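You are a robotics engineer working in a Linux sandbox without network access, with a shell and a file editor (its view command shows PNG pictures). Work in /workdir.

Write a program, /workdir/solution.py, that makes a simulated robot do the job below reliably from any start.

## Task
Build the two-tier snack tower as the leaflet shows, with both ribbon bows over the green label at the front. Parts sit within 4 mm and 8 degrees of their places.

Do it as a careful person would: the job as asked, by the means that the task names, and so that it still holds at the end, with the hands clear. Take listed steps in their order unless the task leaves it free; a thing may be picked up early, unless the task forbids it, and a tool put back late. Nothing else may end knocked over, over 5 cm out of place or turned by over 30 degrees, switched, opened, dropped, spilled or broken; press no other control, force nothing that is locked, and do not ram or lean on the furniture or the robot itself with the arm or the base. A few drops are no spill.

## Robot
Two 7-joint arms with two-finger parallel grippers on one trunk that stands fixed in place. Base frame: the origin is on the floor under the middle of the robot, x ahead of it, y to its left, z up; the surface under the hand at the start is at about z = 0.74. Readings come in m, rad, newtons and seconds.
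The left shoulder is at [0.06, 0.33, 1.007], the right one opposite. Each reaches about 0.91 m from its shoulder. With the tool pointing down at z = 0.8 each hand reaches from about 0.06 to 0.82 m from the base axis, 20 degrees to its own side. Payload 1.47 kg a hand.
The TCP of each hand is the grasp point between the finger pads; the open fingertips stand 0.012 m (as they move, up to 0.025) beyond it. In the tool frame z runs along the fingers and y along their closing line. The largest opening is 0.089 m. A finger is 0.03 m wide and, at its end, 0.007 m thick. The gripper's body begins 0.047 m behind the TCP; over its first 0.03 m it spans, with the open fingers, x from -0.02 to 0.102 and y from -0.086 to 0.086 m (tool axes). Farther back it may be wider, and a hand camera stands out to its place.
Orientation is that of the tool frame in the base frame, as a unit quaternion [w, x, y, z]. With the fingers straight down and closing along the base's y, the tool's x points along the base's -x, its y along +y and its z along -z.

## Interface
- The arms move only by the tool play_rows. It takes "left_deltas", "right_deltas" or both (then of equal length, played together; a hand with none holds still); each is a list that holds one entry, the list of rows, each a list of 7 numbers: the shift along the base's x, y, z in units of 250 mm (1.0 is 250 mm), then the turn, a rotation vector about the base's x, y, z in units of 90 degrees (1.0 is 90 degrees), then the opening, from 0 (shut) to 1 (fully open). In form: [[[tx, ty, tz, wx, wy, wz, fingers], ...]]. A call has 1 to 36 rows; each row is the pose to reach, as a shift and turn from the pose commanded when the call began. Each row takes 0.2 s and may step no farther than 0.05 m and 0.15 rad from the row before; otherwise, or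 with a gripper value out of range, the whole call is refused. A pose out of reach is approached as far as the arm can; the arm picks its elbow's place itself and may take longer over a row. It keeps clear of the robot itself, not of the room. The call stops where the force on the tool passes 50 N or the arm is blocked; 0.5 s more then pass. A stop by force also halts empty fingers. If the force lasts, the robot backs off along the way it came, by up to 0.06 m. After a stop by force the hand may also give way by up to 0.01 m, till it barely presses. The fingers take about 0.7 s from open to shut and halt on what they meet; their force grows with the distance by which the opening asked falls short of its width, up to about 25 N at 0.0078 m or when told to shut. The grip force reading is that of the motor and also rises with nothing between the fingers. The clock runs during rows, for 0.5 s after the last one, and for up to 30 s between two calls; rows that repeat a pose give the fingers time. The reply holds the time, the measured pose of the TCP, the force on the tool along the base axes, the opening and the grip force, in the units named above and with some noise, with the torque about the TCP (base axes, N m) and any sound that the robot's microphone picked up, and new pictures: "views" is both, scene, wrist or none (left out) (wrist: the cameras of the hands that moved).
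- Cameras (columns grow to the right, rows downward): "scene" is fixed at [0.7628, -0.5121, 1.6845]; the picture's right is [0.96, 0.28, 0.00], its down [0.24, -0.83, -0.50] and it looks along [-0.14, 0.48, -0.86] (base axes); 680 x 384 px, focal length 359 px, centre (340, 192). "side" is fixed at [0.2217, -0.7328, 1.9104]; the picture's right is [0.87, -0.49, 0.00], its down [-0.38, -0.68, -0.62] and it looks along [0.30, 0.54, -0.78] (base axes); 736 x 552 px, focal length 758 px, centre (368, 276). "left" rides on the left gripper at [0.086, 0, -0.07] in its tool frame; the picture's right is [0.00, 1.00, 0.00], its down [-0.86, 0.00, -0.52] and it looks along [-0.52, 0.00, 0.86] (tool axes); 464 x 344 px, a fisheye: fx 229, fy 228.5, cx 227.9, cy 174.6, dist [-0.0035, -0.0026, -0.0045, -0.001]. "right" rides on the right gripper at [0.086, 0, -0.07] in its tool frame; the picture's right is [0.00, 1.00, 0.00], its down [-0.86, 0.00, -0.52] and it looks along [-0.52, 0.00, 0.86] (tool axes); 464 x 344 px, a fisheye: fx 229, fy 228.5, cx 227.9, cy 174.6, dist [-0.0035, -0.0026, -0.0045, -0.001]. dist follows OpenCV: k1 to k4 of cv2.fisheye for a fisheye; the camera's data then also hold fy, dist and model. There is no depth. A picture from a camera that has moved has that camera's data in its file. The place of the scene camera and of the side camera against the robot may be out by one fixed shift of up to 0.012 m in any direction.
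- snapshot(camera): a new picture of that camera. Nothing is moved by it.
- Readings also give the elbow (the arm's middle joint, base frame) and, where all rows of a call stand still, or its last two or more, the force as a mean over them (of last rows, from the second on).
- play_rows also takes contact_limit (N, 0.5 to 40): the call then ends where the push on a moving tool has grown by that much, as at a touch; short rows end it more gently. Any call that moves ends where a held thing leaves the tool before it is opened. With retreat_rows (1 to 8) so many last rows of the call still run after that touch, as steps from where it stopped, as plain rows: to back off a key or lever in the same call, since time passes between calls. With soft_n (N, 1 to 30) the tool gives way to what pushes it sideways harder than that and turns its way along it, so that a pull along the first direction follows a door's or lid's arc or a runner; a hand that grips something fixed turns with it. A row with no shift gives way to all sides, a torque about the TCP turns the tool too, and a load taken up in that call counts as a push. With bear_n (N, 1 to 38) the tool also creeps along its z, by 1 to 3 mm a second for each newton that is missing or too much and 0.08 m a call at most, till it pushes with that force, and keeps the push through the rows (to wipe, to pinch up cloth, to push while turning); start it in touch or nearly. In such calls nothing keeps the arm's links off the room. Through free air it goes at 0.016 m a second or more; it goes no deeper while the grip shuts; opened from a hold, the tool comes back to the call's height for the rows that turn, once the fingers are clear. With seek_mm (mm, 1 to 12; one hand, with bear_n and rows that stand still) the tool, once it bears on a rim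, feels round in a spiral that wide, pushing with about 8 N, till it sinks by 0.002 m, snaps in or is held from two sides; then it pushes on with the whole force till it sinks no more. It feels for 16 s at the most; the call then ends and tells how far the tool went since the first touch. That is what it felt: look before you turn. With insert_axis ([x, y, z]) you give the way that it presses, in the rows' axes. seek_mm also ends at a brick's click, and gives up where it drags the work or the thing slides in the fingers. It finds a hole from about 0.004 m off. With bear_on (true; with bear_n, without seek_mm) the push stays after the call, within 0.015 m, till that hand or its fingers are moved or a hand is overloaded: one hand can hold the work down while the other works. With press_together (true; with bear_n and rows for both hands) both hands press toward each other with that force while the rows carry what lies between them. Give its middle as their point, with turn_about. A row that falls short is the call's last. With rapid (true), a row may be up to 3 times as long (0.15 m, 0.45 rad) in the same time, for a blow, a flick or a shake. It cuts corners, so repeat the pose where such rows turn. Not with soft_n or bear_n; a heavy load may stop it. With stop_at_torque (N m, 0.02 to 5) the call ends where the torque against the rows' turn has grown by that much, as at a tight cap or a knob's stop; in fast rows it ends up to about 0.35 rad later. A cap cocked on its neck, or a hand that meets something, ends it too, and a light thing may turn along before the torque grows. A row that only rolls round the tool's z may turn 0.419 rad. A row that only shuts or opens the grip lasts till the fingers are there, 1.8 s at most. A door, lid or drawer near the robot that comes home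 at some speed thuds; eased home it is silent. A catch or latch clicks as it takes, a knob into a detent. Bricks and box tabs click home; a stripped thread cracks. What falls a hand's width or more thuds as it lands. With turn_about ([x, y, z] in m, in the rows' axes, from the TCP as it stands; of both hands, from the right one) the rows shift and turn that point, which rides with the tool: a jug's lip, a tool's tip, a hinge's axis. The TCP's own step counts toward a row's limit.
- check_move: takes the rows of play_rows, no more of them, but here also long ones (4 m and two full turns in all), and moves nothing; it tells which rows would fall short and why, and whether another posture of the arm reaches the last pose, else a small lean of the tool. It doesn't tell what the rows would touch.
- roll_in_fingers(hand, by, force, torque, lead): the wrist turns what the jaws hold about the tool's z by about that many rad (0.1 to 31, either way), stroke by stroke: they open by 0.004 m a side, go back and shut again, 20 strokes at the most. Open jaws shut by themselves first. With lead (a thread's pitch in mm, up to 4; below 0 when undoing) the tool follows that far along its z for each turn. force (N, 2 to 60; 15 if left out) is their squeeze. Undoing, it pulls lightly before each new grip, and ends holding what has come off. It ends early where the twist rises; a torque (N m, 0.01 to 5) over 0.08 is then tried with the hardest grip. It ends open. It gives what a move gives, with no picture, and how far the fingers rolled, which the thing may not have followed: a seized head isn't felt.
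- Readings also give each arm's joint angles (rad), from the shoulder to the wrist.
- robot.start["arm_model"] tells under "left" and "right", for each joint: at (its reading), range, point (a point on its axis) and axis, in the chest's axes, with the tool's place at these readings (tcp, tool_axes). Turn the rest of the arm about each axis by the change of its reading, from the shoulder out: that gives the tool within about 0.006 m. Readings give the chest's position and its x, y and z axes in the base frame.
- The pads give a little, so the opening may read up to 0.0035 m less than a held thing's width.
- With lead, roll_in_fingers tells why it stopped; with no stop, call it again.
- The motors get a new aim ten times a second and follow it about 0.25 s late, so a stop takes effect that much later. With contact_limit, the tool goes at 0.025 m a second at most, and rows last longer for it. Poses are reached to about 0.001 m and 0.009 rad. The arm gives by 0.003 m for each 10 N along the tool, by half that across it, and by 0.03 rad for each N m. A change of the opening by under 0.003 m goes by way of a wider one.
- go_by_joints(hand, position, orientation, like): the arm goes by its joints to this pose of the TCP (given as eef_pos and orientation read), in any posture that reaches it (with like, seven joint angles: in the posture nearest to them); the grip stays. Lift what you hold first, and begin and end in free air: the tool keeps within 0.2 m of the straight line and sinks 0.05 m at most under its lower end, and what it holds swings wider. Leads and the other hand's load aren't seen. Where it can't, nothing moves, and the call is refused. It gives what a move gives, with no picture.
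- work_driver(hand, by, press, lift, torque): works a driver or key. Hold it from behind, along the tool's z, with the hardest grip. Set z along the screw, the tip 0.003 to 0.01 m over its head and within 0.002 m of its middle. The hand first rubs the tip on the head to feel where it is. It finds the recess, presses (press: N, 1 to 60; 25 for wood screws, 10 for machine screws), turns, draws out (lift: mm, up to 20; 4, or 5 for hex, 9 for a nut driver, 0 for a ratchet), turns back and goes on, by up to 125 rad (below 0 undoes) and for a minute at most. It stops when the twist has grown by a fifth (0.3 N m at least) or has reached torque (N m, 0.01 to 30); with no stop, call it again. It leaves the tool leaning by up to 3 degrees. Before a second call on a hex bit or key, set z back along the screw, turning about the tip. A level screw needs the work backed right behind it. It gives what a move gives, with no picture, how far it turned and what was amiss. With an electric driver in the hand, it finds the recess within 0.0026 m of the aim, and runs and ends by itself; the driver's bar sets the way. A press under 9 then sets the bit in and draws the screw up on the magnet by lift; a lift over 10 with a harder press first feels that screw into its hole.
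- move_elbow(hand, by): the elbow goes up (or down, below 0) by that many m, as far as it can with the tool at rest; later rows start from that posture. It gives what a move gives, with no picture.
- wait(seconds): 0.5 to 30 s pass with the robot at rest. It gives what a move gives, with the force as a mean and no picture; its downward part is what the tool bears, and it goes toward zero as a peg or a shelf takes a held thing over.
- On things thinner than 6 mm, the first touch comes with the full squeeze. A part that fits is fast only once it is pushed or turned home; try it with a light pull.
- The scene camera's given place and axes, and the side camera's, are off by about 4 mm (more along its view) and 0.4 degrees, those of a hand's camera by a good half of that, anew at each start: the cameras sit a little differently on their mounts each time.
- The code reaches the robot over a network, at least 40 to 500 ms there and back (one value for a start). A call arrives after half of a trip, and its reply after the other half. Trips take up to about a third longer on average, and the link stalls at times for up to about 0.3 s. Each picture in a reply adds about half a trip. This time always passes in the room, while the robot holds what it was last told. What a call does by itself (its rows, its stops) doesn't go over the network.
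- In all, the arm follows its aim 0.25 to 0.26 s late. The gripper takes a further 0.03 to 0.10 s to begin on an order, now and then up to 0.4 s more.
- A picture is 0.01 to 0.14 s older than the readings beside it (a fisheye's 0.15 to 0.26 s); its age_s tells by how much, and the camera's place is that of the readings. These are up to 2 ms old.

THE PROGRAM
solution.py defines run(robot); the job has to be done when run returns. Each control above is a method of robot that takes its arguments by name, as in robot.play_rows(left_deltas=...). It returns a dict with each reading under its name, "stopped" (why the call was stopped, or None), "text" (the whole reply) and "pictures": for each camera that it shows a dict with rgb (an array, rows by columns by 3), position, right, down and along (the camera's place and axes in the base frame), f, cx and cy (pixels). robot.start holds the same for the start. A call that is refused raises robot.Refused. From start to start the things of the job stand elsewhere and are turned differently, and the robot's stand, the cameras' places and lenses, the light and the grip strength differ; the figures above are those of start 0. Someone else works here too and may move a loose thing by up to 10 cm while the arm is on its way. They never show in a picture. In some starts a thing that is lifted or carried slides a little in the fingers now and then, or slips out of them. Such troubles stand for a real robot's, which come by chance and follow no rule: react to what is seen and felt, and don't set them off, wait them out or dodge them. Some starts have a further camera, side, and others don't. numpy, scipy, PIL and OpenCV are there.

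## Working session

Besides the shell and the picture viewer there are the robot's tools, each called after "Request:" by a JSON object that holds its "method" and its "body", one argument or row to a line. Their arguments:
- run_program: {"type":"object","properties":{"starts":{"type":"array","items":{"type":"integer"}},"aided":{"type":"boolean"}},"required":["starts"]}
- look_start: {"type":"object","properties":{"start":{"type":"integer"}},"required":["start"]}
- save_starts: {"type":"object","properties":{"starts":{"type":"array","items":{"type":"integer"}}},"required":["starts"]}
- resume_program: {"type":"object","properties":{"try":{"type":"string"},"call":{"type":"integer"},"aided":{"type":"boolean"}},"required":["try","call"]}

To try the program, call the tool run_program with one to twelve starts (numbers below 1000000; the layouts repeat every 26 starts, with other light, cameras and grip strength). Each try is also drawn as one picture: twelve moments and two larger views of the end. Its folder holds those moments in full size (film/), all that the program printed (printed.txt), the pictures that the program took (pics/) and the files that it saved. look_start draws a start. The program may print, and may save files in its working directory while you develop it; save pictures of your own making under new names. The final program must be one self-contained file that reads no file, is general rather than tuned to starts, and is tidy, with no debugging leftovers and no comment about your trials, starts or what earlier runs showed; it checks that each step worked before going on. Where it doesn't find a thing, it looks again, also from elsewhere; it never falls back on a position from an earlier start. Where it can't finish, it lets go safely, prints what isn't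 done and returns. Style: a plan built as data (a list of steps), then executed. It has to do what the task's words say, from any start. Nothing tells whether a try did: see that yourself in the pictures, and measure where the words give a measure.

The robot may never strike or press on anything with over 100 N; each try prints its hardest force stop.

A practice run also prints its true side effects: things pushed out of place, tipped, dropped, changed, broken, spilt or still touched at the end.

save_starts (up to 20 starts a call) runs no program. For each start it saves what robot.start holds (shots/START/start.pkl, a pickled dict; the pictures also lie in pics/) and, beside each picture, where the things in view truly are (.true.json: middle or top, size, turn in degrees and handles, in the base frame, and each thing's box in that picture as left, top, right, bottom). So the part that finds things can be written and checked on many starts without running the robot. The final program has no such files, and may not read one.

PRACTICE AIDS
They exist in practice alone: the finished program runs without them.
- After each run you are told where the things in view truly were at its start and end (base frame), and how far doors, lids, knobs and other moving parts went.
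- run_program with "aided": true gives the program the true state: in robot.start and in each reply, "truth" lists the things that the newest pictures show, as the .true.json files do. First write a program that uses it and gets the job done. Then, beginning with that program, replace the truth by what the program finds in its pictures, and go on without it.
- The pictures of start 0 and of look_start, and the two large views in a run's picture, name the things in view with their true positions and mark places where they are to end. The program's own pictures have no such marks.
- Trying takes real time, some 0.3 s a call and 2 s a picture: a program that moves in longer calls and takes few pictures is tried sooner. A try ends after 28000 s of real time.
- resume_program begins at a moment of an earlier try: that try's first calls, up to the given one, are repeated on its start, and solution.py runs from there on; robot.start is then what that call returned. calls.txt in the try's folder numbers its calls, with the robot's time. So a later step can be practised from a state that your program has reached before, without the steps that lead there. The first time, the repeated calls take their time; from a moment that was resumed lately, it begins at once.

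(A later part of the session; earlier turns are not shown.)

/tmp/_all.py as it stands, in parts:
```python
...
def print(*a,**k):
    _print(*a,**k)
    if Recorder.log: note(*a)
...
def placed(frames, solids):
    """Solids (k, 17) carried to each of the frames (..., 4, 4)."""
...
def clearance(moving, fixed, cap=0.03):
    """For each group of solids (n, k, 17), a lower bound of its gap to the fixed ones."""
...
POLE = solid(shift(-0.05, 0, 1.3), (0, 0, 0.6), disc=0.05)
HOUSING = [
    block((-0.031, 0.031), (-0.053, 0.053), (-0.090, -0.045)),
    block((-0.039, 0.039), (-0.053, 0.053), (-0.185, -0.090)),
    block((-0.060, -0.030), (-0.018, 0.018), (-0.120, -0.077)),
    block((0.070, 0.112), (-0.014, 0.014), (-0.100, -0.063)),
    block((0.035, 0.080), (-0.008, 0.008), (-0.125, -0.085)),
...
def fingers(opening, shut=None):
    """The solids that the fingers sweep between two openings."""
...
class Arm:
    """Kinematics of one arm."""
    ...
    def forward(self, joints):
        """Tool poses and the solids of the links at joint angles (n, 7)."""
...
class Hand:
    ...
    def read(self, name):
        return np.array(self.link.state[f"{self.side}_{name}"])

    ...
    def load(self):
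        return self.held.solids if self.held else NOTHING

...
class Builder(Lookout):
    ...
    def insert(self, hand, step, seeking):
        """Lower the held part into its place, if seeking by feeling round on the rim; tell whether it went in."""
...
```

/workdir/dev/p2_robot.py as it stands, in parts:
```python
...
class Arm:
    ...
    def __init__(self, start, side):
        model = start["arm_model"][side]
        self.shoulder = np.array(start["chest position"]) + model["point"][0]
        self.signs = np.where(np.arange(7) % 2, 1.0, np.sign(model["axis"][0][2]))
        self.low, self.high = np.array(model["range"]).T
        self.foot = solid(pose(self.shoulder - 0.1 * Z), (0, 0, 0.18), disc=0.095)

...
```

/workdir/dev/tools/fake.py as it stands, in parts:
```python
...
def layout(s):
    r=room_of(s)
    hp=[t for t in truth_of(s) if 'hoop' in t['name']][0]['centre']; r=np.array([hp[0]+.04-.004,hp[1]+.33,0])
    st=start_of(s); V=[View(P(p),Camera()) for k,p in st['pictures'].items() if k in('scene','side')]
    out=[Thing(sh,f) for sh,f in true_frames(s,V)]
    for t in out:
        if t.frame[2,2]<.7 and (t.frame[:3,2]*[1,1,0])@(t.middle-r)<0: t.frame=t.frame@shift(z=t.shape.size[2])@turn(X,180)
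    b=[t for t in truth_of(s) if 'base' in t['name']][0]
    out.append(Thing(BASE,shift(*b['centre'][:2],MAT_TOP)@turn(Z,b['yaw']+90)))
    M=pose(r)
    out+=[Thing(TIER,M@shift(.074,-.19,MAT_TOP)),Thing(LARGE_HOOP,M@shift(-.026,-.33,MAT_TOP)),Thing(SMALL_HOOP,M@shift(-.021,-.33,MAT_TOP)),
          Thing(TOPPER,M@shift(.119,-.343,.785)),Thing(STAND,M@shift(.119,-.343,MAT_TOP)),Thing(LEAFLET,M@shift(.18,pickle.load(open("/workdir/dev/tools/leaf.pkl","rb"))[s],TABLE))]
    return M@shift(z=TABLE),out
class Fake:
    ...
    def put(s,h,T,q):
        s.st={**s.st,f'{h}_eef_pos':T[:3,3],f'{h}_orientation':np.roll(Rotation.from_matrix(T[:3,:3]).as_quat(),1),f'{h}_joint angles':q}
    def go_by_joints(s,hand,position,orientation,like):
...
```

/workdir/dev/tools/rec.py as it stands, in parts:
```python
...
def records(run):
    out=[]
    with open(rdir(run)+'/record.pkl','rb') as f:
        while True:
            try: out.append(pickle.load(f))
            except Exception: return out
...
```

```bash
cd /workdir/dev; cat p2_robot.py; cat > /tmp/t6.py <<'EOF'
import sys; sys.path.insert(0,'/workdir/dev/tools')
from rec import *
np.set_printoptions(precision=3,suppress=True,linewidth=200)
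run,a,c,side=sys.argv[1],int(sys.argv[2]),int(sys.argv[3]),sys.argv[4]
R=records(run)
for k in range(a,c+1):
    n,args,r=R[k]
    if 'refused' in r: print(k,n,'REFUSED',r['refused'][:100],np.array(args.get('position',0))); continue
    T=Rotation.from_quat(np.roll(r[side+'_orientation'],-1)).as_matrix()
    print(k,n[:5],np.array(r[side+'_eef_pos']),'z',T[:,2].round(2),'x',T[:,0].round(2),'el',np.array(r[side+'_elbow']),np.array(r[side+'_joint angles']).round(2),'|',r['text'].split('clock')[0][:int(sys.argv[5])].replace('\n',' '))
EOF
python3 /tmp/t6.py 023_start109 158 172 left 260 | cut -c1-440
```

```text
# ---------------------------------------------------------------- the robot's shape

FULL_OPENING = 0.089
FINGER_HALF = 0.016
UPPER_ARM = np.array([0.0525, 0.0, 0.293])
FOREARM = np.array([-0.0775, 0.0, 0.3425])
WRIST = np.array([-0.076, 0.0, 0.2468])
POINTING_DOWN = turn(X, 180)
LENS = pose((0.0862, 0, -0.0708), np.array([[0, 1, 0], [-0.8556, 0, -0.5176], [-0.5176, 0, 0.8556]]).T)
POLE = solid(shift(-0.05, 0, 1.3), (0, 0, 0.6), disc=0.05)
HOUSING = [
    block((-0.031, 0.031), (-0.053, 0.053), (-0.090, -0.045)),
    block((-0.039, 0.039), (-0.053, 0.053), (-0.185, -0.090)),
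    block((-0.060, -0.030), (-0.018, 0.018), (-0.120, -0.077)),
    block((0.070, 0.112), (-0.014, 0.014), (-0.100, -0.063)),
    block((0.035, 0.080), (-0.008, 0.008), (-0.125, -0.085)),
]


def fingertip(opening):
    """How far the fingertips stand beyond the TCP."""
    return float(np.interp(opening, [0, 0.03, 0.053, 0.07, FULL_OPENING], [0.024, 0.0245, 0.022, 0.018, 0.012]))


def fingers(opening, shut=None):
    """The solids that the fingers sweep between two openings."""
    shut = opening if shut is None else shut
    tip, back = fingertip(shut), fingertip(opening)
    bands = [(0.007, tip, back - 0.014), (0.013, tip - 0.014, back - 0.042),
             (0.028, tip - 0.042, back - 0.058), (0.045, tip - 0.058, back - 0.095)]
    return [block((-FINGER_HALF, FINGER_HALF), (side * shut / 2, side * (opening / 2 + thick)), (low, high))
            for side in (-1, 1) for thick, low, high in bands]


def about(axis, angles):
    """Rotation matrices about the y (1) or z (2) axis."""
    i, j = ((2, 0), (0, 1))[axis - 1]
    out = np.zeros(np.shape(angles) + (3, 3))
    out[..., axis, axis] = 1
    out[..., i, i] = out[..., j, j] = np.cos(angles)
    out[..., j, i], out[..., i, j] = np.sin(angles), -np.sin(angles)
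    return out


class Arm:
    """Kinematics of one arm."""

    def __init__(self, start, side):
        model = start["arm_model"][side]
        self.shoulder = np.array(start["chest position"]) + model["point"][0]
        self.signs = np.where(np.arange(7) % 2, 1.0, np.sign(model["axis"][0][2]))
        self.low, self.high = np.array(model["range"]).T
        self.foot = solid(pose(self.shoulder - 0.1 * Z), (0, 0, 0.18), disc=0.095)

    def forward(self, joints):
        """Tool poses and the solids of the links at joint angles (n, 7)."""
        q = np.asarray(joints) * self.signs
        upper = about(2, q[:, 0]) @ about(1, q[:, 1]) @ about(2, q[:, 2])
        fore = upper @ about(1, q[:, 3])
        hand = fore @ about(2, q[:, 4]) @ about(1, q[:, 5])
        elbow = self.shoulder + upper @ UPPER_ARM
        wrist = elbow + fore @ FOREARM
        tools = np.tile(np.eye(4), (len(q), 1, 1))
        tools[:, :3, :3], tools[:, :3, 3] = hand @ about(2, q[:, 6] + np.pi), wrist + hand @ WRIST
        bend = elbow + fore @ (FOREARM * X)
        links = [rods(np.broadcast_to(self.shoulder, elbow.shape), elbow, 0.08),
                 rods(elbow, bend, 0.08), rods(bend, wrist - 0.03 * fore[..., 2], 0.055),
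                 rods(wrist - 0.035 * hand[..., 1], wrist + 0.035 * hand[..., 1], 0.055),
                 rods(wrist, wrist + hand @ (WRIST * [1, 0, 0.12]), 0.048)]
        return tools, np.stack(links, 1)

    def agility(self, joints):
        """For postures (n, 7): the least that the tool moves for a radian of the joints; zero at a singularity."""
        tools = self.forward((joints[:, None] + 1e-4 * np.eye(8, 7)).reshape(-1, 7))[0].reshape(-1, 8, 4, 4)
        changes = (tools[:, :7, :3] - tools[:, 7:, :3]) * [0.21, 0.21, 0.21, 1] / 1e-4
        return np.linalg.svd(changes.reshape(-1, 7, 12), compute_uv=False)[:, 5]

    def postures(self, tools, last):
        """The postures, and their costs, that reach tool poses (n, 4, 4) at last-joint angles (n, k)."""
        hand = tools[:, None, :3, :3] @ about(2, -last - np.pi)
        line = tools[:, None, :3, 3] - hand @ WRIST - self.shoulder
        length = np.linalg.norm(line, axis=-1)
        a, b = np.linalg.norm(UPPER_ARM), np.linalg.norm(FOREARM)
        fold = np.arccos(np.clip((length ** 2 - a * a - b * b) / (2 * a * b), -1, 1))
        elbow = fold + math.atan2(UPPER_ARM[0], UPPER_ARM[2]) - math.atan2(FOREARM[0], FOREARM[2])
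        seen = unit(about(1, -elbow) @ UPPER_ARM + FOREARM)
        line, pivot = unit(line), hand[..., 1]
        slant = (line * pivot).sum(-1)
        first = unit(pivot - slant[..., None] * line)
        cosine = -seen[..., 2] * slant / (seen[..., 0] * np.sqrt(1 - slant ** 2) + 1e-12)
        found, costs = [], []
        for sign in (1, -1):
            sine = sign * np.sqrt(np.clip(1 - cosine ** 2, 0, 1))
            across = np.clip(cosine, -1, 1)[..., None] * first + sine[..., None] * np.cross(line, first)
            z = seen[..., 2:] * line + seen[..., :1] * across
            x = seen[..., :1] * line - seen[..., 2:] * across
            fore = np.stack([x, np.cross(z, x), z], -1)
            upper, rest = fore @ about(1, -elbow), fore.swapaxes(-1, -2) @ hand
            lean = np.where(upper[..., 2, 0] > 0, -1.0, 1.0)
            q = np.stack([np.arctan2(lean * upper[..., 1, 2], lean * upper[..., 0, 2]),
                          lean * np.arccos(np.clip(upper[..., 2, 2], -1, 1)),
                          np.arctan2(lean * upper[..., 2, 1], -lean * upper[..., 2, 0]), elbow,
                          np.arctan2(-rest[..., 0, 1], rest[..., 1, 1]),
                          np.arctan2(-rest[..., 2, 0], rest[..., 2, 2]),
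                          last], -1) * self.signs
            level = unit(np.cross(Z, line))
            swivel = np.arccos(np.clip((fore[..., 1] * level).sum(-1), -1, 1))
            valid = ((np.abs(cosine) <= 1) & (length < a + b - 0.002) & (length > 0.2) & (swivel < 1.0)
                     & (q > self.low + 0.1).all(-1) & (q < self.high - 0.1).all(-1))
            cost = (4 * swivel ** 2 + 0.3 * q[..., 2] ** 2 + 0.15 * q[..., 4] ** 2
                    + 2 * np.clip(1 - np.abs(q[..., 5]) / 0.4, 0, 1) + (q[..., 5] < 0) * (1.2 + 0.5 * np.abs(q[..., 4]))
                    + 3 * np.clip(1 - (a + b - length) / 0.02, 0, 1) + 4 * np.clip((0.28 - length) / 0.08, 0, 1)
                    + 3 * np.clip(np.abs(q[..., 6]) - 2.5, 0, 1))
            found.append(q)
            costs.append(np.where(valid, cost, np.inf))
        return np.concatenate(found, 1), np.concatenate(costs, 1)

    def solve(self, tools, near=None):
        """The easiest posture for each tool pose, close to `near` if given; inf cost if there is none."""
        tools = np.asarray(tools).reshape(-1, 4, 4)
        rows, middle = np.arange(len(tools)), np.zeros((len(tools), 1))
        for samples in (np.linspace(-2.9, 2.9, 81), np.linspace(-0.07, 0.07, 29)):
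            q, cost = self.postures(tools, middle + samples)
            score = cost
            if near is not None:
                change = np.abs(q - np.reshape(near, (-1, 1, 7)))[..., 3:]
                cost = np.where(change.max(-1) < 1.3, cost, np.inf)
                score = cost + 3 * (change ** 2).sum(-1)
            best = score.argmin(1)
            middle = q[rows, best, 6:] * self.signs[6]
        return q[rows, best], cost[rows, best]


158 play_ [ 0.351 -0.014  0.9  ] z [-0.38 -0.32 -0.87] x [-0.66 -0.56  0.5 ] el [0.124 0.282 1.292] [ 0.62  0.11  0.03  2.15  0.58  1.09 -2.13] | 
159 go_by [ 0.351 -0.014  0.961] z [-0.38 -0.32 -0.87] x [-0.66 -0.56  0.5 ] el [0.107 0.297 1.3  ] [ 0.6   0.02  0.03  2.08  0.54  1.23 -2.05] | 
160 go_by [0.302 0.002 0.965] z [-0.03  0.32 -0.95] x [-0.78 -0.6  -0.18] el [0.095 0.281 1.3  ] [ 0.78  0.03  0.24  1.98 -0.15  1.42 -1.4 ] | 
161 go_by [ 0.31  -0.048  1.071] z [ 0.68  0.39 -0.62] x [-0.36 -0.57 -0.74] el [0.07  0.271 1.297] [ 1.33  0.03  0.08  1.89 -0.83  1.61 -0.76] | 
162 go_by [ 0.31  -0.048  0.949] z [ 0.66  0.56 -0.5 ] x [-0.38 -0.32 -0.87] el [0.082 0.187 1.266] [ 1.42  0.33 -0.01  1.89 -0.84  1.62 -0.75] | 
163 play_ [ 0.31  -0.048  0.949] z [ 0.66  0.56 -0.5 ] x [-0.38 -0.32 -0.87] el [0.082 0.187 1.266] [ 1.42  0.33 -0.01  1.89 -0.84  1.62 -0.75] | 
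164 play_ [ 0.31  -0.048  0.83 ] z [ 0.66  0.55 -0.51] x [-0.39 -0.33 -0.86] el [0.096 0.137 1.231] [ 1.38  0.54  0.01  1.94 -0.86  1.43 -0.58] | 
165 play_ [ 0.31  -0.049  0.818] z [ 0.66  0.55 -0.51] x [-0.39 -0.33 -0.86] el [0.097 0.13  1.228] [ 1.38  0.57  0.01  1.92 -0.86  1.42 -0.56] | 
166 play_ [ 0.31  -0.049  0.818] z [ 0.66  0.55 -0.51] x [-0.39 -0.33 -0.86] el [0.097 0.131 1.226] [ 1.38  0.57  0.01  1.92 -0.86  1.42 -0.56] | 
167 play_ [ 0.289 -0.067  0.834] z [ 0.66  0.55 -0.51] x [-0.39 -0.33 -0.86] el [0.09  0.13  1.224] [ 1.41  0.57  0.03  1.86 -0.83  1.49 -0.58] | 
168 play_ [ 0.289 -0.067  0.836] z [ 0.66  0.55 -0.51] x [-0.39 -0.33 -0.86] el [0.091 0.132 1.229] [ 1.41  0.57  0.03  1.86 -0.83  1.49 -0.58] | 
169 play_ [ 0.289 -0.067  0.836] z [ 0.66  0.55 -0.51] x [-0.39 -0.33 -0.86] el [0.091 0.132 1.229] [ 1.41  0.57  0.03  1.86 -0.83  1.49 -0.58] | 
170 go_by_joints REFUSED it found no way there; nothing moved [ 0.287 -0.068  0.896]
171 play_ [ 0.289 -0.067  0.836] z [ 0.66  0.55 -0.51] x [-0.39 -0.33 -0.86] el [0.091 0.132 1.229] [ 1.41  0.57  0.03  1.86 -0.83  1.49 -0.58] | 
172 go_by_joints REFUSED it found no way there; nothing moved [ 0.287 -0.068  0.896]
```

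```bash
cd /workdir/dev; python3 /tmp/t6.py 023_start107 152 164 left 100 | cut -c1-280;  python3 /tmp/t6.py 023_start107 392 403 left 100 | cut -c1-280; grep -h "search\|mat" ../runs/023_start107/notes.txt | head -2
```

```text
152 go_by [0.422 0.275 0.954] z [ 0.29 -0.47 -0.84] x [ 0.44 -0.71  0.55] el [-0.034  0.287  1.289] [-0.31 -0.53  0.2   2.67  0.83  0.91 -1.64] | 
153 play_ [0.422 0.276 0.954] z [ 0.29 -0.46 -0.84] x [ 0.44 -0.71  0.55] el [-0.034  0.288  1.283] [-0.31 -0.53  0.2   2.67  0.83  0.91 -1.65] | 
154 play_ [0.422 0.276 0.954] z [ 0.29 -0.46 -0.84] x [ 0.44 -0.71  0.55] el [-0.034  0.288  1.283] [-0.31 -0.53  0.2   2.67  0.83  0.91 -1.65] | 
155 go_by [0.468 0.258 1.13 ] z [ 0.93  0.04 -0.37] x [ 0.33 -0.58  0.75] el [-0.123  0.311  1.239] [-0.07 -0.85  0.12  2.79 -0.94  0.02  0.4 ] | 
156 go_by_joints REFUSED it found no way there; nothing moved [0.204 0.216 0.953]
157 play_ [0.328 0.134 1.067] z [ 0.77 -0.47 -0.43] x [ 0.21 -0.45  0.87] el [-0.138  0.52   1.123] [ 0.72 -1.34 -0.26  3.14 -0.85  0.27  0.37] | 
158 go_by_joints REFUSED it found no way there; nothing moved [0.204 0.216 0.953]
159 play_ [0.29  0.102 1.102] z [ 0.76 -0.61 -0.21] x [ 0.03 -0.29  0.96] el [-0.146  0.521  1.105] [ 0.7  -1.4  -0.28  3.16 -1.3   0.04  0.82] | 
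160 go_by_joints REFUSED it found no way there; nothing moved [0.204 0.216 0.953]
161 play_ [0.28  0.087 1.107] z [ 0.76 -0.63 -0.17] x [-0.   -0.26  0.96] el [-0.181  0.448  1.135] [ 0.44 -1.31 -0.04  3.12 -1.35 -0.26  1.04] | 
162 go_by [0.211 0.223 1.002] z [ 0.3  -0.49 -0.82] x [ 0.43 -0.7   0.58] el [-0.143  0.321  1.228] [-0.07 -0.92 -0.12  2.74 -2.62 -1.11  1.78] | 
163 play_ [0.211 0.223 1.003] z [ 0.3  -0.49 -0.82] x [ 0.43 -0.7   0.57] el [-0.139  0.321  1.228] [-0.07 -0.92 -0.12  2.74 -2.62 -1.11  1.78] | 
164 go_by [0.32  0.009 1.094] z [ 0.62 -0.68 -0.41] x [ 0.38 -0.2   0.9 ] el [-0.038  0.454  1.258] [ 0.83 -0.73 -0.2   2.72 -1.68 -0.08  1.65] | 
392 go_by [0.383 0.31  0.954] z [ 0.29 -0.46 -0.84] x [ 0.45 -0.71  0.55] el [-0.064  0.267  1.271] [-0.42 -0.66  0.14  2.75  0.78  1.03 -1.72] | 
393 play_ [0.383 0.31  0.954] z [ 0.29 -0.46 -0.84] x [ 0.45 -0.71  0.55] el [-0.064  0.267  1.271] [-0.42 -0.66  0.14  2.75  0.78  1.03 -1.71] | 
394 play_ [0.383 0.31  0.954] z [ 0.29 -0.46 -0.84] x [ 0.45 -0.71  0.55] el [-0.064  0.267  1.271] [-0.42 -0.66  0.14  2.75  0.78  1.03 -1.71] | 
395 go_by [0.405 0.395 1.259] z [0.94 0.35 0.01] x [ 0.21 -0.58  0.79] el [-0.092  0.431  1.238] [ 0.59 -0.85 -0.01  2.66  1.38 -0.97 -1.94] | 
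396 go_by_joints REFUSED it found no way there; nothing moved [0.153 0.196 1.454]
397 play_ [0.185 0.272 1.489] z [ 0.42 -0.2   0.88] x [-0.9  -0.25  0.37] el [-0.107  0.523  1.162] [ 0.87 -1.2  -0.02  2.77  0.19 -1.13 -1.12] | 
398 go_by [0.062 0.093 1.33 ] z [ 0.14 -0.89  0.43] x [-0.88  0.09  0.46] el [-0.22   0.38   1.097] [ 0.17 -1.44 -0.01  2.86 -1.17 -1.22  0.54] | 
399 go_by_joints REFUSED it found no way there; nothing moved [0.179 0.233 0.999]
400 play_ [0.064 0.094 1.331] z [ 0.14 -0.89  0.42] x [-0.89  0.07  0.45] el [-0.165  0.505  1.084] [ 0.65 -1.48 -0.08  2.91 -1.18 -0.8   0.29] | 
401 go_by [0.43  0.235 1.306] z [ 0.96 -0.11 -0.25] x [ 0.18 -0.44  0.88] el [-0.142  0.402  1.211] [ 0.32 -0.99 -0.04  2.51 -0.58  0.36  0.14] | 
402 go_by [0.39  0.33  1.107] z [ 0. -0. -1.] x [ 1. -0.  0.] el [-0.033  0.332  1.291] [ 0.   -0.49 -0.    2.1  -0.    1.53  0.  ] | 
403 go_by [0.161 0.023 0.954] z [ 0.52 -0.16 -0.84] x [ 0.8  -0.25  0.54] el [0.103 0.463 1.269] [ 1.81 -0.67 -0.21  2.74 -0.81  1.07  1.74] | 
[0] mat [ 0.6176 -0.052   0.74  ]
[22] search base resting [ 0.5924 -0.0478  0.781 ] 1 3.27 0.75
```

```bash
cd /workdir/dev; ls ../runs | cut -c1-3 | uniq -c | paste -s; cat > tools/moves.py <<'EOF'
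import sys; sys.path.insert(0,'/workdir/dev/tools')
from rec import *
out=[]
for d in sorted(glob.glob('/workdir/runs/0*')):
    n=os.path.basename(d)
    if int(n[:3])<int(sys.argv[1]) or not os.path.exists(d+'/record.pkl'): continue
    R=records(n); prev=R[0][2]; mat=None
    for k,(name,args,r) in enumerate(R):
        if '_state' in r and r['_state']['mat'] is not None: mat=r['_state']['mat']
        if k and name in('go_by_joints','play_rows'):
            side=args.get('hand') or ('left' if 'left_deltas' in args else 'right'); o='left' if side=='right' else 'right'
            out.append(dict(run=n,k=k,name=name,side=side,q0=np.array(prev[side+'_joint angles']),qo=np.array(prev[o+'_joint angles']),like=args.get('like'),
                rows=args.get(side+'_deltas'),refused=r.get('refused'),q1=None if 'refused' in r else np.array(r[side+'_joint angles']),stopped=r.get('stopped'),mat=mat,
                p0=prev[side+'_eef_pos'],p1=r.get(side+'_eef_pos'),pos=args.get('position'),text=r.get('text','').split('clock')[0][:200],start={k:R[0][2][k] for k in('arm_model','chest position')}))
        if 'refused' not in r: prev=r
pickle.dump(out,open('/tmp/moves.pkl','wb')); print(len(out))
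EOF
time python3 tools/moves.py 15
```

```text
      1 003	      1 004	      1 005	      3 006	      2 007	      8 008	      2 009	      3 010	      1 011	      2 012	      1 013	      4 014	      4 015	      6 016	      1 017	      1 018	      8 019	     12 020	     10 021	     12 022	     12 023
39320
real	0m14.187s
user	0m10.244s
sys	0m2.129s
```

```bash
cd /workdir/dev; cat > /tmp/t7.py <<'EOF'
import sys; sys.path.insert(0,'/workdir/dev/tools')
from rec import *
np.set_printoptions(precision=2,suppress=True,linewidth=200)
M=pickle.load(open('/tmp/moves.pkl','rb'))
arms={}
def A(m,side):
    key=(m['run'],side)
    if key not in arms: arms[key]=Arm(m['start'],side)
    return arms[key]
def body(a,q):
    t,l=a.forward(q); return np.concatenate([l,placed(t,[*HOUSING,*fingers(0.05)])],1)
rows=[]
for m in M:
    if m['name']!='go_by_joints': continue
    a=A(m,m['side']); o=A(m,'left' if m['side']=='right' else 'right')
    J=np.linspace(m['q0'],m['like'],12); S=body(a,J)
    oth=np.vstack([body(o,m['qo'][None])[0],o.foot])
    g=clearance(S,oth,0.2); f=clearance(S[:,2:],np.array([a.foot]),0.2); p=clearance(S,np.array([POLE]),0.2)
    rows.append((m,g.min(),f.min(),p.min(),J[:,5].min(),np.abs(J[-1]-J[0]).max(),J[:,3].max()))
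pickle.dump([(i,)+r[1:]+(bool(r[0]['refused']),r[0]['run'],r[0]['k']) for i,r in enumerate(rows)],open('/tmp/rows.pkl','wb'))
last=None
for m,g,f,p,q6,d,q4 in rows:
    if m['refused']:
        if last!=(m['run'],tuple(np.round(m['like'],1))): print(m['run'][1:],m['k'],m['side'][0],'oth %.3f foot %.3f pole %.3f'%(g,f,p),m['q0'],np.array(m['like']),m['refused'][:14])
        last=(m['run'],tuple(np.round(m['like'],1)))
ok=np.array([r[1:] for r in rows if not r[0]['refused']]); print(len(ok))
for i,n in enumerate(['other','foot','pole','q6']): print(n,np.percentile(ok[:,i],[0,0.1,0.5,1,2,5,10]).round(3)*1000)
EOF
time python3 /tmp/t7.py 2>&1 | cut -c1-190 | tail -60
```

```text
15_start31 247 l oth 0.200 foot 0.200 pole 0.175 [-0.83 -0.13  1.15  1.59  1.98 -0.24 -2.14] [-0.28 -0.1   0.88  1.73  1.32  0.19 -1.02] it found no wa
15_start31 249 l oth 0.200 foot 0.200 pole 0.122 [-0.83 -0.13  1.15  1.59  1.98 -0.24 -2.14] [-0.62 -0.34  0.86  1.84  1.48  0.2  -1.6 ] it found no wa
15_start31 251 l oth 0.200 foot 0.200 pole 0.101 [-0.83 -0.13  1.15  1.59  1.98 -0.24 -2.14] [-0.62 -0.42  0.86  1.84  1.48  0.2  -1.6 ] it found no wa
15_start31 252 l oth 0.200 foot 0.200 pole 0.107 [-0.83 -0.13  1.15  1.59  1.98 -0.24 -2.14] [-0.62 -0.39  0.86  1.8   1.48  0.29 -1.6 ] it found no wa
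15_start31 253 l oth 0.200 foot 0.200 pole 0.157 [-0.83 -0.13  1.15  1.59  1.98 -0.24 -2.14] [-0.62 -0.22  0.86  1.72  1.48  0.2  -1.6 ] it found no wa
15_start31 254 l oth 0.200 foot 0.200 pole 0.122 [-0.83 -0.13  1.15  1.59  1.98 -0.24 -2.14] [-0.62 -0.34  0.86  1.84  1.48  0.2  -1.6 ] it found no wa
15_start31 256 l oth 0.200 foot 0.200 pole 0.101 [-0.83 -0.13  1.15  1.59  1.98 -0.24 -2.14] [-0.62 -0.42  0.86  1.84  1.48  0.2  -1.6 ] it found no wa
15_start31 257 l oth 0.200 foot 0.200 pole 0.107 [-0.83 -0.13  1.15  1.59  1.98 -0.24 -2.14] [-0.62 -0.39  0.86  1.8   1.48  0.29 -1.6 ] it found no wa
15_start31 258 l oth 0.200 foot 0.200 pole 0.157 [-0.83 -0.13  1.15  1.59  1.98 -0.24 -2.14] [-0.62 -0.22  0.86  1.72  1.48  0.2  -1.6 ] it found no wa
15_start35 198 r oth 0.092 foot 0.124 pole 0.117 [ 0.92 -0.03  0.27  2.44  1.4  -0.25 -0.39] [ 0.92 -0.15  0.15  2.35  0.9   0.29  0.05] it found no wa
16_start30 169 l oth 0.200 foot 0.036 pole 0.110 [-0.44 -0.77  0.27  2.68 -2.64 -0.45 -0.6 ] [ 0.45 -0.15  0.07  2.2  -1.66  0.63  0.93] it found no wa
16_start55 188 l oth 0.034 foot 0.186 pole 0.036 [ 1.41  0.51  0.03  1.99 -1.1   1.3   2.49] [ 1.16 -0.03 -0.04  1.8  -0.    1.36  1.12] it found no wa
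19_start27 175 l oth 0.200 foot 0.167 pole 0.200 [0.17 0.62 0.01 1.   0.11 1.76 0.45] [ 0.61  0.9  -0.03  0.75 -0.24  1.44 -1.74] it found no wa
20_start28 88 l oth 0.200 foot 0.166 pole 0.195 [ 0.48  0.98 -0.02  0.72 -0.49  1.29 -1.81] [ 0.69  0.59 -0.    0.95  0.    1.6   0.68] it found no wa
20_start28 90 l oth 0.194 foot 0.174 pole 0.191 [ 0.75  0.6  -0.12  0.95  0.07  1.6   0.65] [0.7  0.88 0.   0.91 0.46 1.04 2.1 ] it found no wa
20_start36 11 l oth 0.200 foot 0.055 pole 0.200 [ 0.   -0.97 -0.    2.6   0.    1.51 -0.  ] [ 0.6  -0.39  0.06  2.64 -0.75  0.51  1.26] it found no wa
20_start36 88 r oth 0.200 foot 0.171 pole 0.200 [ 0.39  0.87  0.04  0.83 -0.22  1.25 -2.33] [ 0.33  0.65 -0.    0.94  0.09  1.8   0.33] it found no wa
20_start36 270 l oth 0.200 foot 0.051 pole 0.104 [-0.41 -0.71  0.41  2.62 -2.61 -0.42 -0.54] [ 0.43 -0.15  0.14  2.23 -1.68  0.61  0.95] it found no wa
20_start39 153 l oth 0.200 foot 0.047 pole 0.109 [-0.44 -0.71  0.34  2.63 -2.56 -0.45 -0.69] [-0.22 -0.6   0.17  2.37 -1.28  0.54 -0.35] it found no wa
21_start40 310 l oth 0.200 foot 0.162 pole 0.200 [ 0.35  0.97 -0.04  0.66  0.23  1.33  2.3 ] [ 0.46  0.58 -0.02  1.25 -0.03  1.2   0.33] it found no wa
21_start53 202 l oth 0.200 foot 0.165 pole 0.200 [0.17 0.62 0.02 1.   0.1  1.76 0.46] [ 0.62  0.92 -0.04  0.72 -0.23  1.45 -1.74] it found no wa
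21_start54 3 r oth 0.200 foot 0.085 pole 0.200 [ 1.13 -0.45 -0.6   2.34  0.99  0.38 -2.25] [ 0.89 -0.45 -0.39  2.56  2.29 -0.6  -2.03] it found no wa
21_start54 107 l oth 0.200 foot 0.165 pole 0.195 [ 0.47  0.98 -0.    0.71 -0.51  1.31 -1.8 ] [ 0.68  0.59 -0.    0.95  0.    1.6   0.68] it found no wa
21_start54 109 l oth 0.194 foot 0.174 pole 0.191 [ 0.74  0.59 -0.1   0.96  0.06  1.59  0.66] [0.69 0.89 0.   0.9  0.46 1.05 2.1 ] it found no wa
21_start54 884 l oth 0.200 foot 0.057 pole 0.187 [-0.   -0.97  0.01  2.6   0.    1.51  0.  ] [ 0.85 -0.13  0.03  2.37 -0.82  0.65  1.48] it found no wa
21_start64 416 r oth 0.200 foot 0.055 pole 0.200 [ 0.   -0.98 -0.    2.6   0.    1.51  0.  ] [ 0.65 -0.36  0.06  2.62 -0.77  0.54  1.32] it found no wa
21_start72 664 l oth 0.200 foot 0.056 pole 0.200 [ 0.   -0.97  0.    2.6   0.    1.51 -0.  ] [ 0.6  -0.38  0.07  2.64 -0.75  0.51  1.27] it found no wa
22_start46 254 l oth 0.200 foot -0.046 pole 0.133 [-0.37 -0.88  0.08  2.72 -1.04 -0.06  0.47] [-0.14 -1.2   0.    2.77 -2.79 -1.06  2.5 ] it found no wa
22_start46 302 l oth 0.200 foot -0.059 pole 0.018 [-0.69 -0.67  0.21  2.75  0.81  1.05 -1.74] [-2.06 -1.18 -0.11  2.6   0.15  2.48 -2.78] it found no wa
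22_start46 308 l oth 0.200 foot -0.043 pole -0.035 [-1.41 -1.11 -0.25  2.54  0.27  2.18 -2.24] [-2.04 -1.45 -0.    2.69  0.43  2.62 -2.54] it found no wa
22_start46 312 l oth 0.200 foot -0.056 pole 0.079 [-0.35 -0.75 -0.06  2.46 -1.28  0.08  0.72] [-0.64 -1.01 -0.16  2.81 -2.65 -1.34  1.5 ] it found no wa
22_start46 388 l oth 0.200 foot -0.093 pole 0.034 [-0.5  -0.69  0.14  2.77  0.76  1.06 -1.73] [-2.31 -1.04 -0.21  2.89 -0.04  2.06 -2.95] it found no wa
22_start46 734 l oth 0.200 foot 0.071 pole 0.200 [ 0.16 -0.35 -0.07  2.56  0.71  0.71 -1.46] [ 0.23 -0.66 -0.02  2.66 -0.98  0.03  0.52] it found no wa
22_start53 811 r oth 0.200 foot 0.057 pole 0.200 [ 0.   -0.97  0.    2.6  -0.    1.51  0.  ] [ 0.63 -0.34  0.07  2.59 -0.77  0.53  1.31] it found no wa
22_start54 88 l oth 0.200 foot 0.163 pole 0.195 [ 0.5   1.01 -0.06  0.66 -0.46  1.32 -1.81] [ 0.69  0.6  -0.01  0.95  0.    1.6   0.68] it found no wa
22_start54 90 l oth 0.194 foot 0.173 pole 0.189 [ 0.77  0.61 -0.15  0.94  0.09  1.6   0.64] [0.67 0.89 0.06 0.9  0.41 1.04 2.12] it found no wa
22_start59 156 l oth 0.200 foot 0.166 pole 0.191 [0.03 0.47 0.01 0.91 0.   1.99 0.04] [ 0.73  0.89 -0.07  0.74 -0.42  1.53 -1.4 ] it found no wa
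22_start59 157 l oth 0.161 foot 0.165 pole 0.180 [0.03 0.47 0.01 0.91 0.   1.99 0.04] [ 0.81  0.94 -0.08  0.72 -0.46  1.48 -1.56] it found no wa
22_start59 329 l oth -0.004 foot 0.188 pole 0.108 [ 1.14  0.69 -0.02  1.55 -1.29  1.07  2.09] [ 1.14  0.6  -0.02  1.53 -1.25  1.11  1.99] it found no wa
23_start105 169 l oth 0.200 foot 0.170 pole 0.200 [0.17 0.62 0.01 1.   0.11 1.76 0.45] [ 0.62  0.86 -0.05  0.83 -0.22  1.41 -1.72] it found no wa
23_start107 156 l oth 0.200 foot -0.044 pole 0.177 [-0.07 -0.85  0.12  2.79 -0.94  0.02  0.4 ] [ 0.18 -1.16  0.01  2.9  -2.77 -0.88  2.5 ] it found no wa
23_start107 396 l oth 0.200 foot 0.074 pole 0.167 [ 0.59 -0.85 -0.01  2.66  1.38 -0.97 -1.94] [-0.02 -1.27 -0.01  2.8  -0.57 -1.18  0.15] it found no wa
23_start107 399 l oth 0.200 foot -0.054 pole 0.055 [ 0.17 -1.44 -0.01  2.86 -1.17 -1.22  0.54] [-0.63 -1.68 -0.    2.94 -2.52 -1.4   2.25] it found no wa
23_start107 516 r oth 0.200 foot -0.056 pole 0.145 [ 0.82 -0.99 -0.12  2.79 -1.74 -0.03  2.02] [-0.03 -1.31 -0.05  2.79 -2.84 -1.15  2.5 ] it found no wa
23_start107 522 r oth 0.200 foot -0.065 pole 0.200 [ 0.32 -1.3  -0.04  2.77 -2.99 -1.05  2.85] [ 0.02 -1.43 -0.12  2.88 -2.82 -1.03  2.5 ] it found no wa
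23_start107 588 l oth 0.200 foot -0.036 pole 0.147 [-0.32 -0.78  0.02  2.74 -0.9  -0.12  0.01] [-0.23 -0.97 -0.15  2.77 -2.64 -1.19  1.71] it found no wa
23_start107 622 r oth 0.200 foot -0.092 pole 0.021 [-0.57 -0.86  0.04  2.76 -0.36  1.62  2.32] [-2.78 -1.01  0.17  2.74  0.01  2.18  2.95] it found no wa
23_start107 628 r oth 0.200 foot -0.089 pole 0.048 [-1.62 -0.96  0.3   2.76 -0.13  1.78  2.37] [-2.79 -1.01  0.21  2.88  0.05  2.04  2.95] it found no wa
23_start107 634 r oth 0.200 foot -0.075 pole 0.048 [-1.62 -0.96  0.3   2.76 -0.13  1.78  2.37] [-2.78 -1.1   0.15  2.71  0.02  2.13  2.95] it found no wa
23_start108 171 l oth 0.200 foot 0.035 pole 0.107 [-0.45 -0.78  0.27  2.68 -2.63 -0.46 -0.6 ] [-0.22 -0.63  0.14  2.39 -1.32  0.54 -0.3 ] it found no wa
23_start109 170 l oth 0.021 foot 0.192 pole 0.034 [ 1.41  0.57  0.03  1.86 -0.83  1.49 -0.58] [ 1.46  0.45 -0.01  1.86 -0.8   1.57 -0.67] it found no wa
23_start113 71 l oth 0.200 foot 0.077 pole 0.200 [-0.22 -0.04  0.08  2.68 -1.66 -1.03  0.24] [ 0.05  0.13  0.04  2.15 -0.55  0.04  0.95] it found no wa
23_start114 83 r oth 0.200 foot 0.171 pole 0.200 [ 0.39  0.87  0.03  0.85 -0.21  1.25 -2.34] [ 0.32  0.65 -0.    0.95  0.08  1.79  0.33] it found no wa
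23_start114 196 l oth 0.200 foot 0.178 pole 0.200 [ 0.04  0.81  0.04  1.01 -0.43  0.93 -2.3 ] [ 0.31  0.26 -0.01  1.45  0.    1.43  0.3 ] it found no wa
23_start114 270 l oth 0.200 foot 0.051 pole 0.092 [-0.45 -0.73  0.44  2.62 -2.57 -0.44 -0.57] [ 0.41 -0.16  0.16  2.23 -1.66  0.6   0.93] it found no wa
11648
other [ -9.  12.  28.  41.  72. 128. 163.]
foot [-57. -38.  -4.  18.  37.  52.  55.]
pole [-46.  20.  35.  54.  67. 111. 133.]
q6 [-1401. -1103.  -940.  -884.  -667.  -602.   -37.]
real	0m33.886s
user	0m32.847s
sys	0m0.187s
```

```bash
cd /workdir/dev; cat > /tmp/t8.py <<'EOF'
exec(open('/tmp/t7.py').read().split('rows=[]')[0])
res=[]
for m in M:
    if m['name']!='play_rows' or m['refused']: continue
    d=np.array(m['rows'][0][-1][:3])*.25
    if np.linalg.norm(d)<.005: continue
    miss=np.linalg.norm(np.array(m['p1'])-m['p0']-d)
    a=A(m,m['side']); o=A(m,'left' if m['side']=='right' else 'right')
    S=body(a,m['q1'][None]); 
    ob=body(o,m['qo'][None])[0]
    g=clearance(S,ob,0.2)[0]; gf=clearance(S,np.array([o.foot]),0.2)[0]; f=clearance(S[:,2:],np.array([a.foot]),0.2)[0]; p=clearance(S,np.array([POLE]),0.2)[0]
    res.append((m,miss,g,gf,f,p))
last=None
for m,miss,g,gf,f,p in res:
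    if miss>.008 and not m['stopped'] and last!=(m['run'],tuple(np.round(m['p1'],1))):
        last=(m['run'],tuple(np.round(m['p1'],1)))
        print(m['run'][1:],m['k'],m['side'][0],'miss %.3f arm %.3f ofoot %.3f foot %.3f pole %.3f'%(miss,g,gf,f,p),m['q1'],np.array(m['p1']),m['text'][:30])
ok=np.array([r[2:] for r in res if r[1]<.004]); print(len(ok))
for i,n in enumerate(['arm','ofoot','foot','pole']): print(n,np.percentile(ok[:,i],[0,0.05,0.1,0.2,0.5,1,2,5]).round(3)*1000)
EOF
time python3 /tmp/t8.py 2>&1 | cut -c1-190 | tail -50
```

```text
15_start29 240 r miss 0.079 arm 0.016 ofoot 0.004 foot 0.193 pole 0.053 [ 1.39  0.48 -0.03  1.81 -0.99  0.96  2.03] [0.31 0.22 0.87] 
16_start55 153 l miss 0.094 arm 0.047 ofoot 0.039 foot 0.186 pole 0.035 [ 1.42  0.49  0.05  2.   -0.96  1.39 -0.59] [ 0.29 -0.07  0.84] 
16_start55 341 r miss 0.054 arm 0.035 ofoot 0.012 foot 0.193 pole 0.031 [ 1.42  0.62  0.    1.78 -0.96  1.42  2.46] [0.32 0.11 0.84] 
20_start46 44 l miss 0.057 arm 0.036 ofoot 0.026 foot 0.187 pole 0.065 [ 1.32  0.46  0.03  1.91 -1.06  0.94  2.11] [ 0.31 -0.19  0.85] 
20_start51 213 l miss 0.009 arm 0.200 ofoot 0.200 foot 0.187 pole 0.200 [ 0.36  0.59  0.04  1.45 -0.03  1.11 -0.37] [0.64 0.1  0.89] 
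21_start52 334 l miss 0.034 arm 0.036 ofoot 0.023 foot 0.194 pole 0.037 [ 1.41  0.59 -0.01  1.76 -0.85  1.52  2.48] [ 0.32 -0.09  0.86] 
21_start59 126 l miss 0.012 arm 0.200 ofoot 0.200 foot 0.183 pole 0.200 [ 0.62  0.76  0.06  1.17 -0.03  1.21 -0.94] [ 0.58 -0.08  0.89] 
21_start59 324 r miss 0.019 arm 0.036 ofoot 0.021 foot 0.187 pole 0.140 [ 0.72  0.83  0.92  1.67 -1.26  1.96  2.62] [0.32 0.09 0.87] 
21_start72 43 l miss 0.053 arm 0.039 ofoot 0.029 foot 0.187 pole 0.063 [ 1.33  0.46  0.02  1.92 -1.07  0.92  2.12] [ 0.31 -0.19  0.85] 
22_start46 44 l miss 0.056 arm 0.037 ofoot 0.027 foot 0.187 pole 0.062 [ 1.34  0.46  0.    1.92 -1.06  0.92  2.12] [ 0.31 -0.19  0.85] 
22_start46 303 l miss 0.119 arm 0.200 ofoot 0.200 foot -0.041 pole 0.003 [-1.03 -1.11 -0.35  2.68  0.23  1.85 -2.01] [0.15 0.41 1.03] 
22_start46 307 l miss 0.063 arm 0.200 ofoot 0.200 foot -0.039 pole -0.035 [-1.41 -1.11 -0.25  2.54  0.27  2.18 -2.24] [0.11 0.37 1.07] 
22_start46 313 l miss 0.009 arm 0.200 ofoot 0.200 foot -0.052 pole 0.200 [ 0.03 -2.02 -0.3   3.02  0.1   1.65 -0.67] [0.2  0.28 1.01] 
22_start46 316 l miss 0.179 arm 0.200 ofoot 0.200 foot -0.054 pole 0.200 [ 0.56 -2.02 -0.43  3.16 -0.9   0.86 -0.24] [0.33 0.29 1.11] 
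22_start46 389 l miss 0.126 arm 0.200 ofoot 0.200 foot -0.025 pole 0.003 [-1.16 -1.03 -0.49  2.85  0.03  1.62 -2.15] [0.12 0.44 0.94] 
22_start46 566 r miss 0.081 arm 0.045 ofoot 0.033 foot 0.188 pole 0.042 [ 1.4   0.51  0.03  1.94 -1.06  1.38 -0.67] [0.32 0.1  0.86] 
22_start52 155 l miss 0.014 arm 0.200 ofoot 0.200 foot 0.183 pole 0.200 [ 0.6   0.75 -0.01  1.16  0.01  1.21  1.37] [ 0.61 -0.04  0.9 ] 
22_start52 160 l miss 0.015 arm 0.200 ofoot 0.200 foot 0.179 pole 0.200 [ 0.59  0.73 -0.01  1.05  0.01  1.33  1.36] [ 0.62 -0.04  0.95] 
22_start59 330 l miss 0.044 arm 0.017 ofoot 0.135 foot 0.190 pole 0.110 [ 1.13  0.66 -0.02  1.55 -1.28  1.08  2.07] [ 0.5  -0.19  0.92] 
22_start59 556 l miss 0.013 arm 0.092 ofoot 0.080 foot 0.185 pole 0.066 [ 1.31  0.52 -0.03  2.01 -1.35  1.08  2.46] [ 0.38 -0.12  0.83] 
22_start59 557 l miss 0.013 arm 0.067 ofoot 0.081 foot 0.184 pole 0.087 [ 1.28  0.32  0.    2.04 -1.25  1.13  2.25] [ 0.38 -0.12  0.92] 
22_start72 43 l miss 0.053 arm 0.037 ofoot 0.028 foot 0.187 pole 0.062 [ 1.33  0.46  0.01  1.92 -1.06  0.92  2.12] [ 0.31 -0.19  0.85] 
23_start105 101 l miss 0.009 arm 0.200 ofoot 0.200 foot 0.184 pole 0.200 [ 0.29  0.77  0.07  1.21  0.2   1.09 -1.31] [0.69 0.06 0.88] 
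23_start107 517 r miss 0.018 arm 0.200 ofoot 0.200 foot -0.055 pole 0.200 [ 0.27 -1.3  -0.03  2.77 -2.94 -1.04  2.78] [ 0.19 -0.24  1.01] 
23_start107 555 l miss 0.010 arm 0.111 ofoot 0.175 foot 0.179 pole 0.148 [ 0.93  0.41  0.11  2.04 -0.07  0.69  0.3 ] [ 0.33 -0.12  0.79] 
23_start107 623 r miss 0.108 arm 0.200 ofoot 0.200 foot -0.030 pole 0.048 [-1.62 -0.96  0.3   2.76 -0.13  1.78  2.37] [ 0.03 -0.44  0.97] 
23_start109 168 l miss 0.094 arm 0.032 ofoot 0.024 foot 0.192 pole 0.034 [ 1.41  0.57  0.03  1.86 -0.83  1.49 -0.58] [ 0.29 -0.07  0.84] 
9686
arm [ 11.  19.  24.  27.  34.  42.  61. 110.]
ofoot [  4.  23.  30.  38.  51.  90. 130. 192.]
foot [-46.  45.  50.  55.  70.  82.  91. 118.]
pole [ 17.  33.  36.  45.  55.  73. 102. 145.]
real	0m21.226s
user	0m21.118s
sys	0m0.133s
```

```bash
cd /workdir/dev; sed -n '/^def solid/,$p' p1_geometry.py; grep -n "parked\|\.foot\|POLE" p*.py | cut -c1-170
```

```text
def solid(frame, half, disc=0.0, ball=0.0):
    """A box swept by a disc (about its z) and a ball, as a row of 17 numbers."""
    return np.r_[frame[:3, 3], frame[:3, :3].ravel(), half, disc, ball]


def block(xs, ys, zs):
    spans = np.array([xs, ys, zs], float)
    return solid(pose(spans.mean(1)), np.abs(spans[:, 1] - spans[:, 0]) / 2)


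def drum(radius, bottom, top):
    return solid(shift(z=(bottom + top) / 2), (0, 0, (top - bottom) / 2), disc=radius)


def rods(a, b, radius):
    """Capsules from the points a to the points b."""
    z = unit(b - a)
    x = unit(np.cross(z, [0.36, 0.48, 0.8]))
    out = np.zeros(a.shape[:-1] + (17,))
    out[..., :3] = (a + b) / 2
    out[..., 3:12] = np.stack([x, np.cross(z, x), z], -1).reshape(a.shape[:-1] + (9,))
    out[..., 14], out[..., 16] = np.linalg.norm(b - a, axis=-1) / 2, radius
    return out


def placed(frames, solids):
    """Solids (k, 17) carried to each of the frames (..., 4, 4)."""
    solids, frames = np.asarray(solids), np.asarray(frames)
    axes = frames[..., None, :3, :3]
    out = np.broadcast_to(solids, frames.shape[:-2] + solids.shape).copy()
    out[..., :3] = (axes @ solids[:, :3, None])[..., 0] + frames[..., None, :3, 3]
    out[..., 3:12] = (axes @ solids[:, 3:12].reshape(-1, 3, 3)).reshape(out.shape[:-1] + (9,))
    return out


def extent(solids, directions):
    """How far each solid reaches from its middle along each of its directions."""
    local = directions @ solids[:, 3:12].reshape(-1, 3, 3)
    return ((np.abs(local) * solids[:, None, 12:15]).sum(-1) + solids[:, None, 16]
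            + solids[:, None, 15] * np.hypot(local[..., 0], local[..., 1]))


def clearance(moving, fixed, cap=0.03):
    """For each group of solids (n, k, 17), a lower bound of its gap to the fixed ones."""
    out = np.full(len(moving), cap)
    if not len(fixed) or not moving.size:
        return out
    flat, fixed = moving.reshape(-1, 17), np.asarray(fixed)
    reach = extent(flat, np.eye(3)[None])[:, None] + extent(fixed, np.eye(3)[None]) + cap
    i, j = np.nonzero((np.abs(flat[:, None, :3] - fixed[:, :3]) < reach).all(-1))
    a, b = flat[i], fixed[j]
    line = b[:, None, :3] - a[:, None, :3]
    ax, bx = (s[:, 3:12].reshape(-1, 3, 3).swapaxes(1, 2) for s in (a, b))
    crossed = np.cross(ax[:, :, None], bx[:, None]).reshape(-1, 9, 3)
    directions = unit(np.concatenate([ax, bx, crossed, line, line * [1, 1, 0]], 1) + 1e-7 * X)
    gaps = np.abs((directions * line).sum(-1)) - extent(a, directions) - extent(b, directions)
    np.minimum.at(out, i // moving.shape[1], gaps.max(1))
    return out


p2_robot.py:10:POLE = solid(shift(-0.05, 0, 1.3), (0, 0, 0.6), disc=0.05)
p2_robot.py:53:        self.foot = solid(pose(self.shoulder - 0.1 * Z), (0, 0, 0.18), disc=0.095)
p7_hand.py:50:        self.parked = np.vstack([self.solids(self.arm.solve(self.home)[0])[0], self.arm.foot])
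p8_planner.py:118:        return np.vstack([self.scene.room(), POLE, self.scene.solids(*but)] + [other.parked for other in self.hands if other is not hand])
p9_builder.py:78:        robot = POLE, self.other(hand).solids()[0], self.other(hand).arm.foot
```

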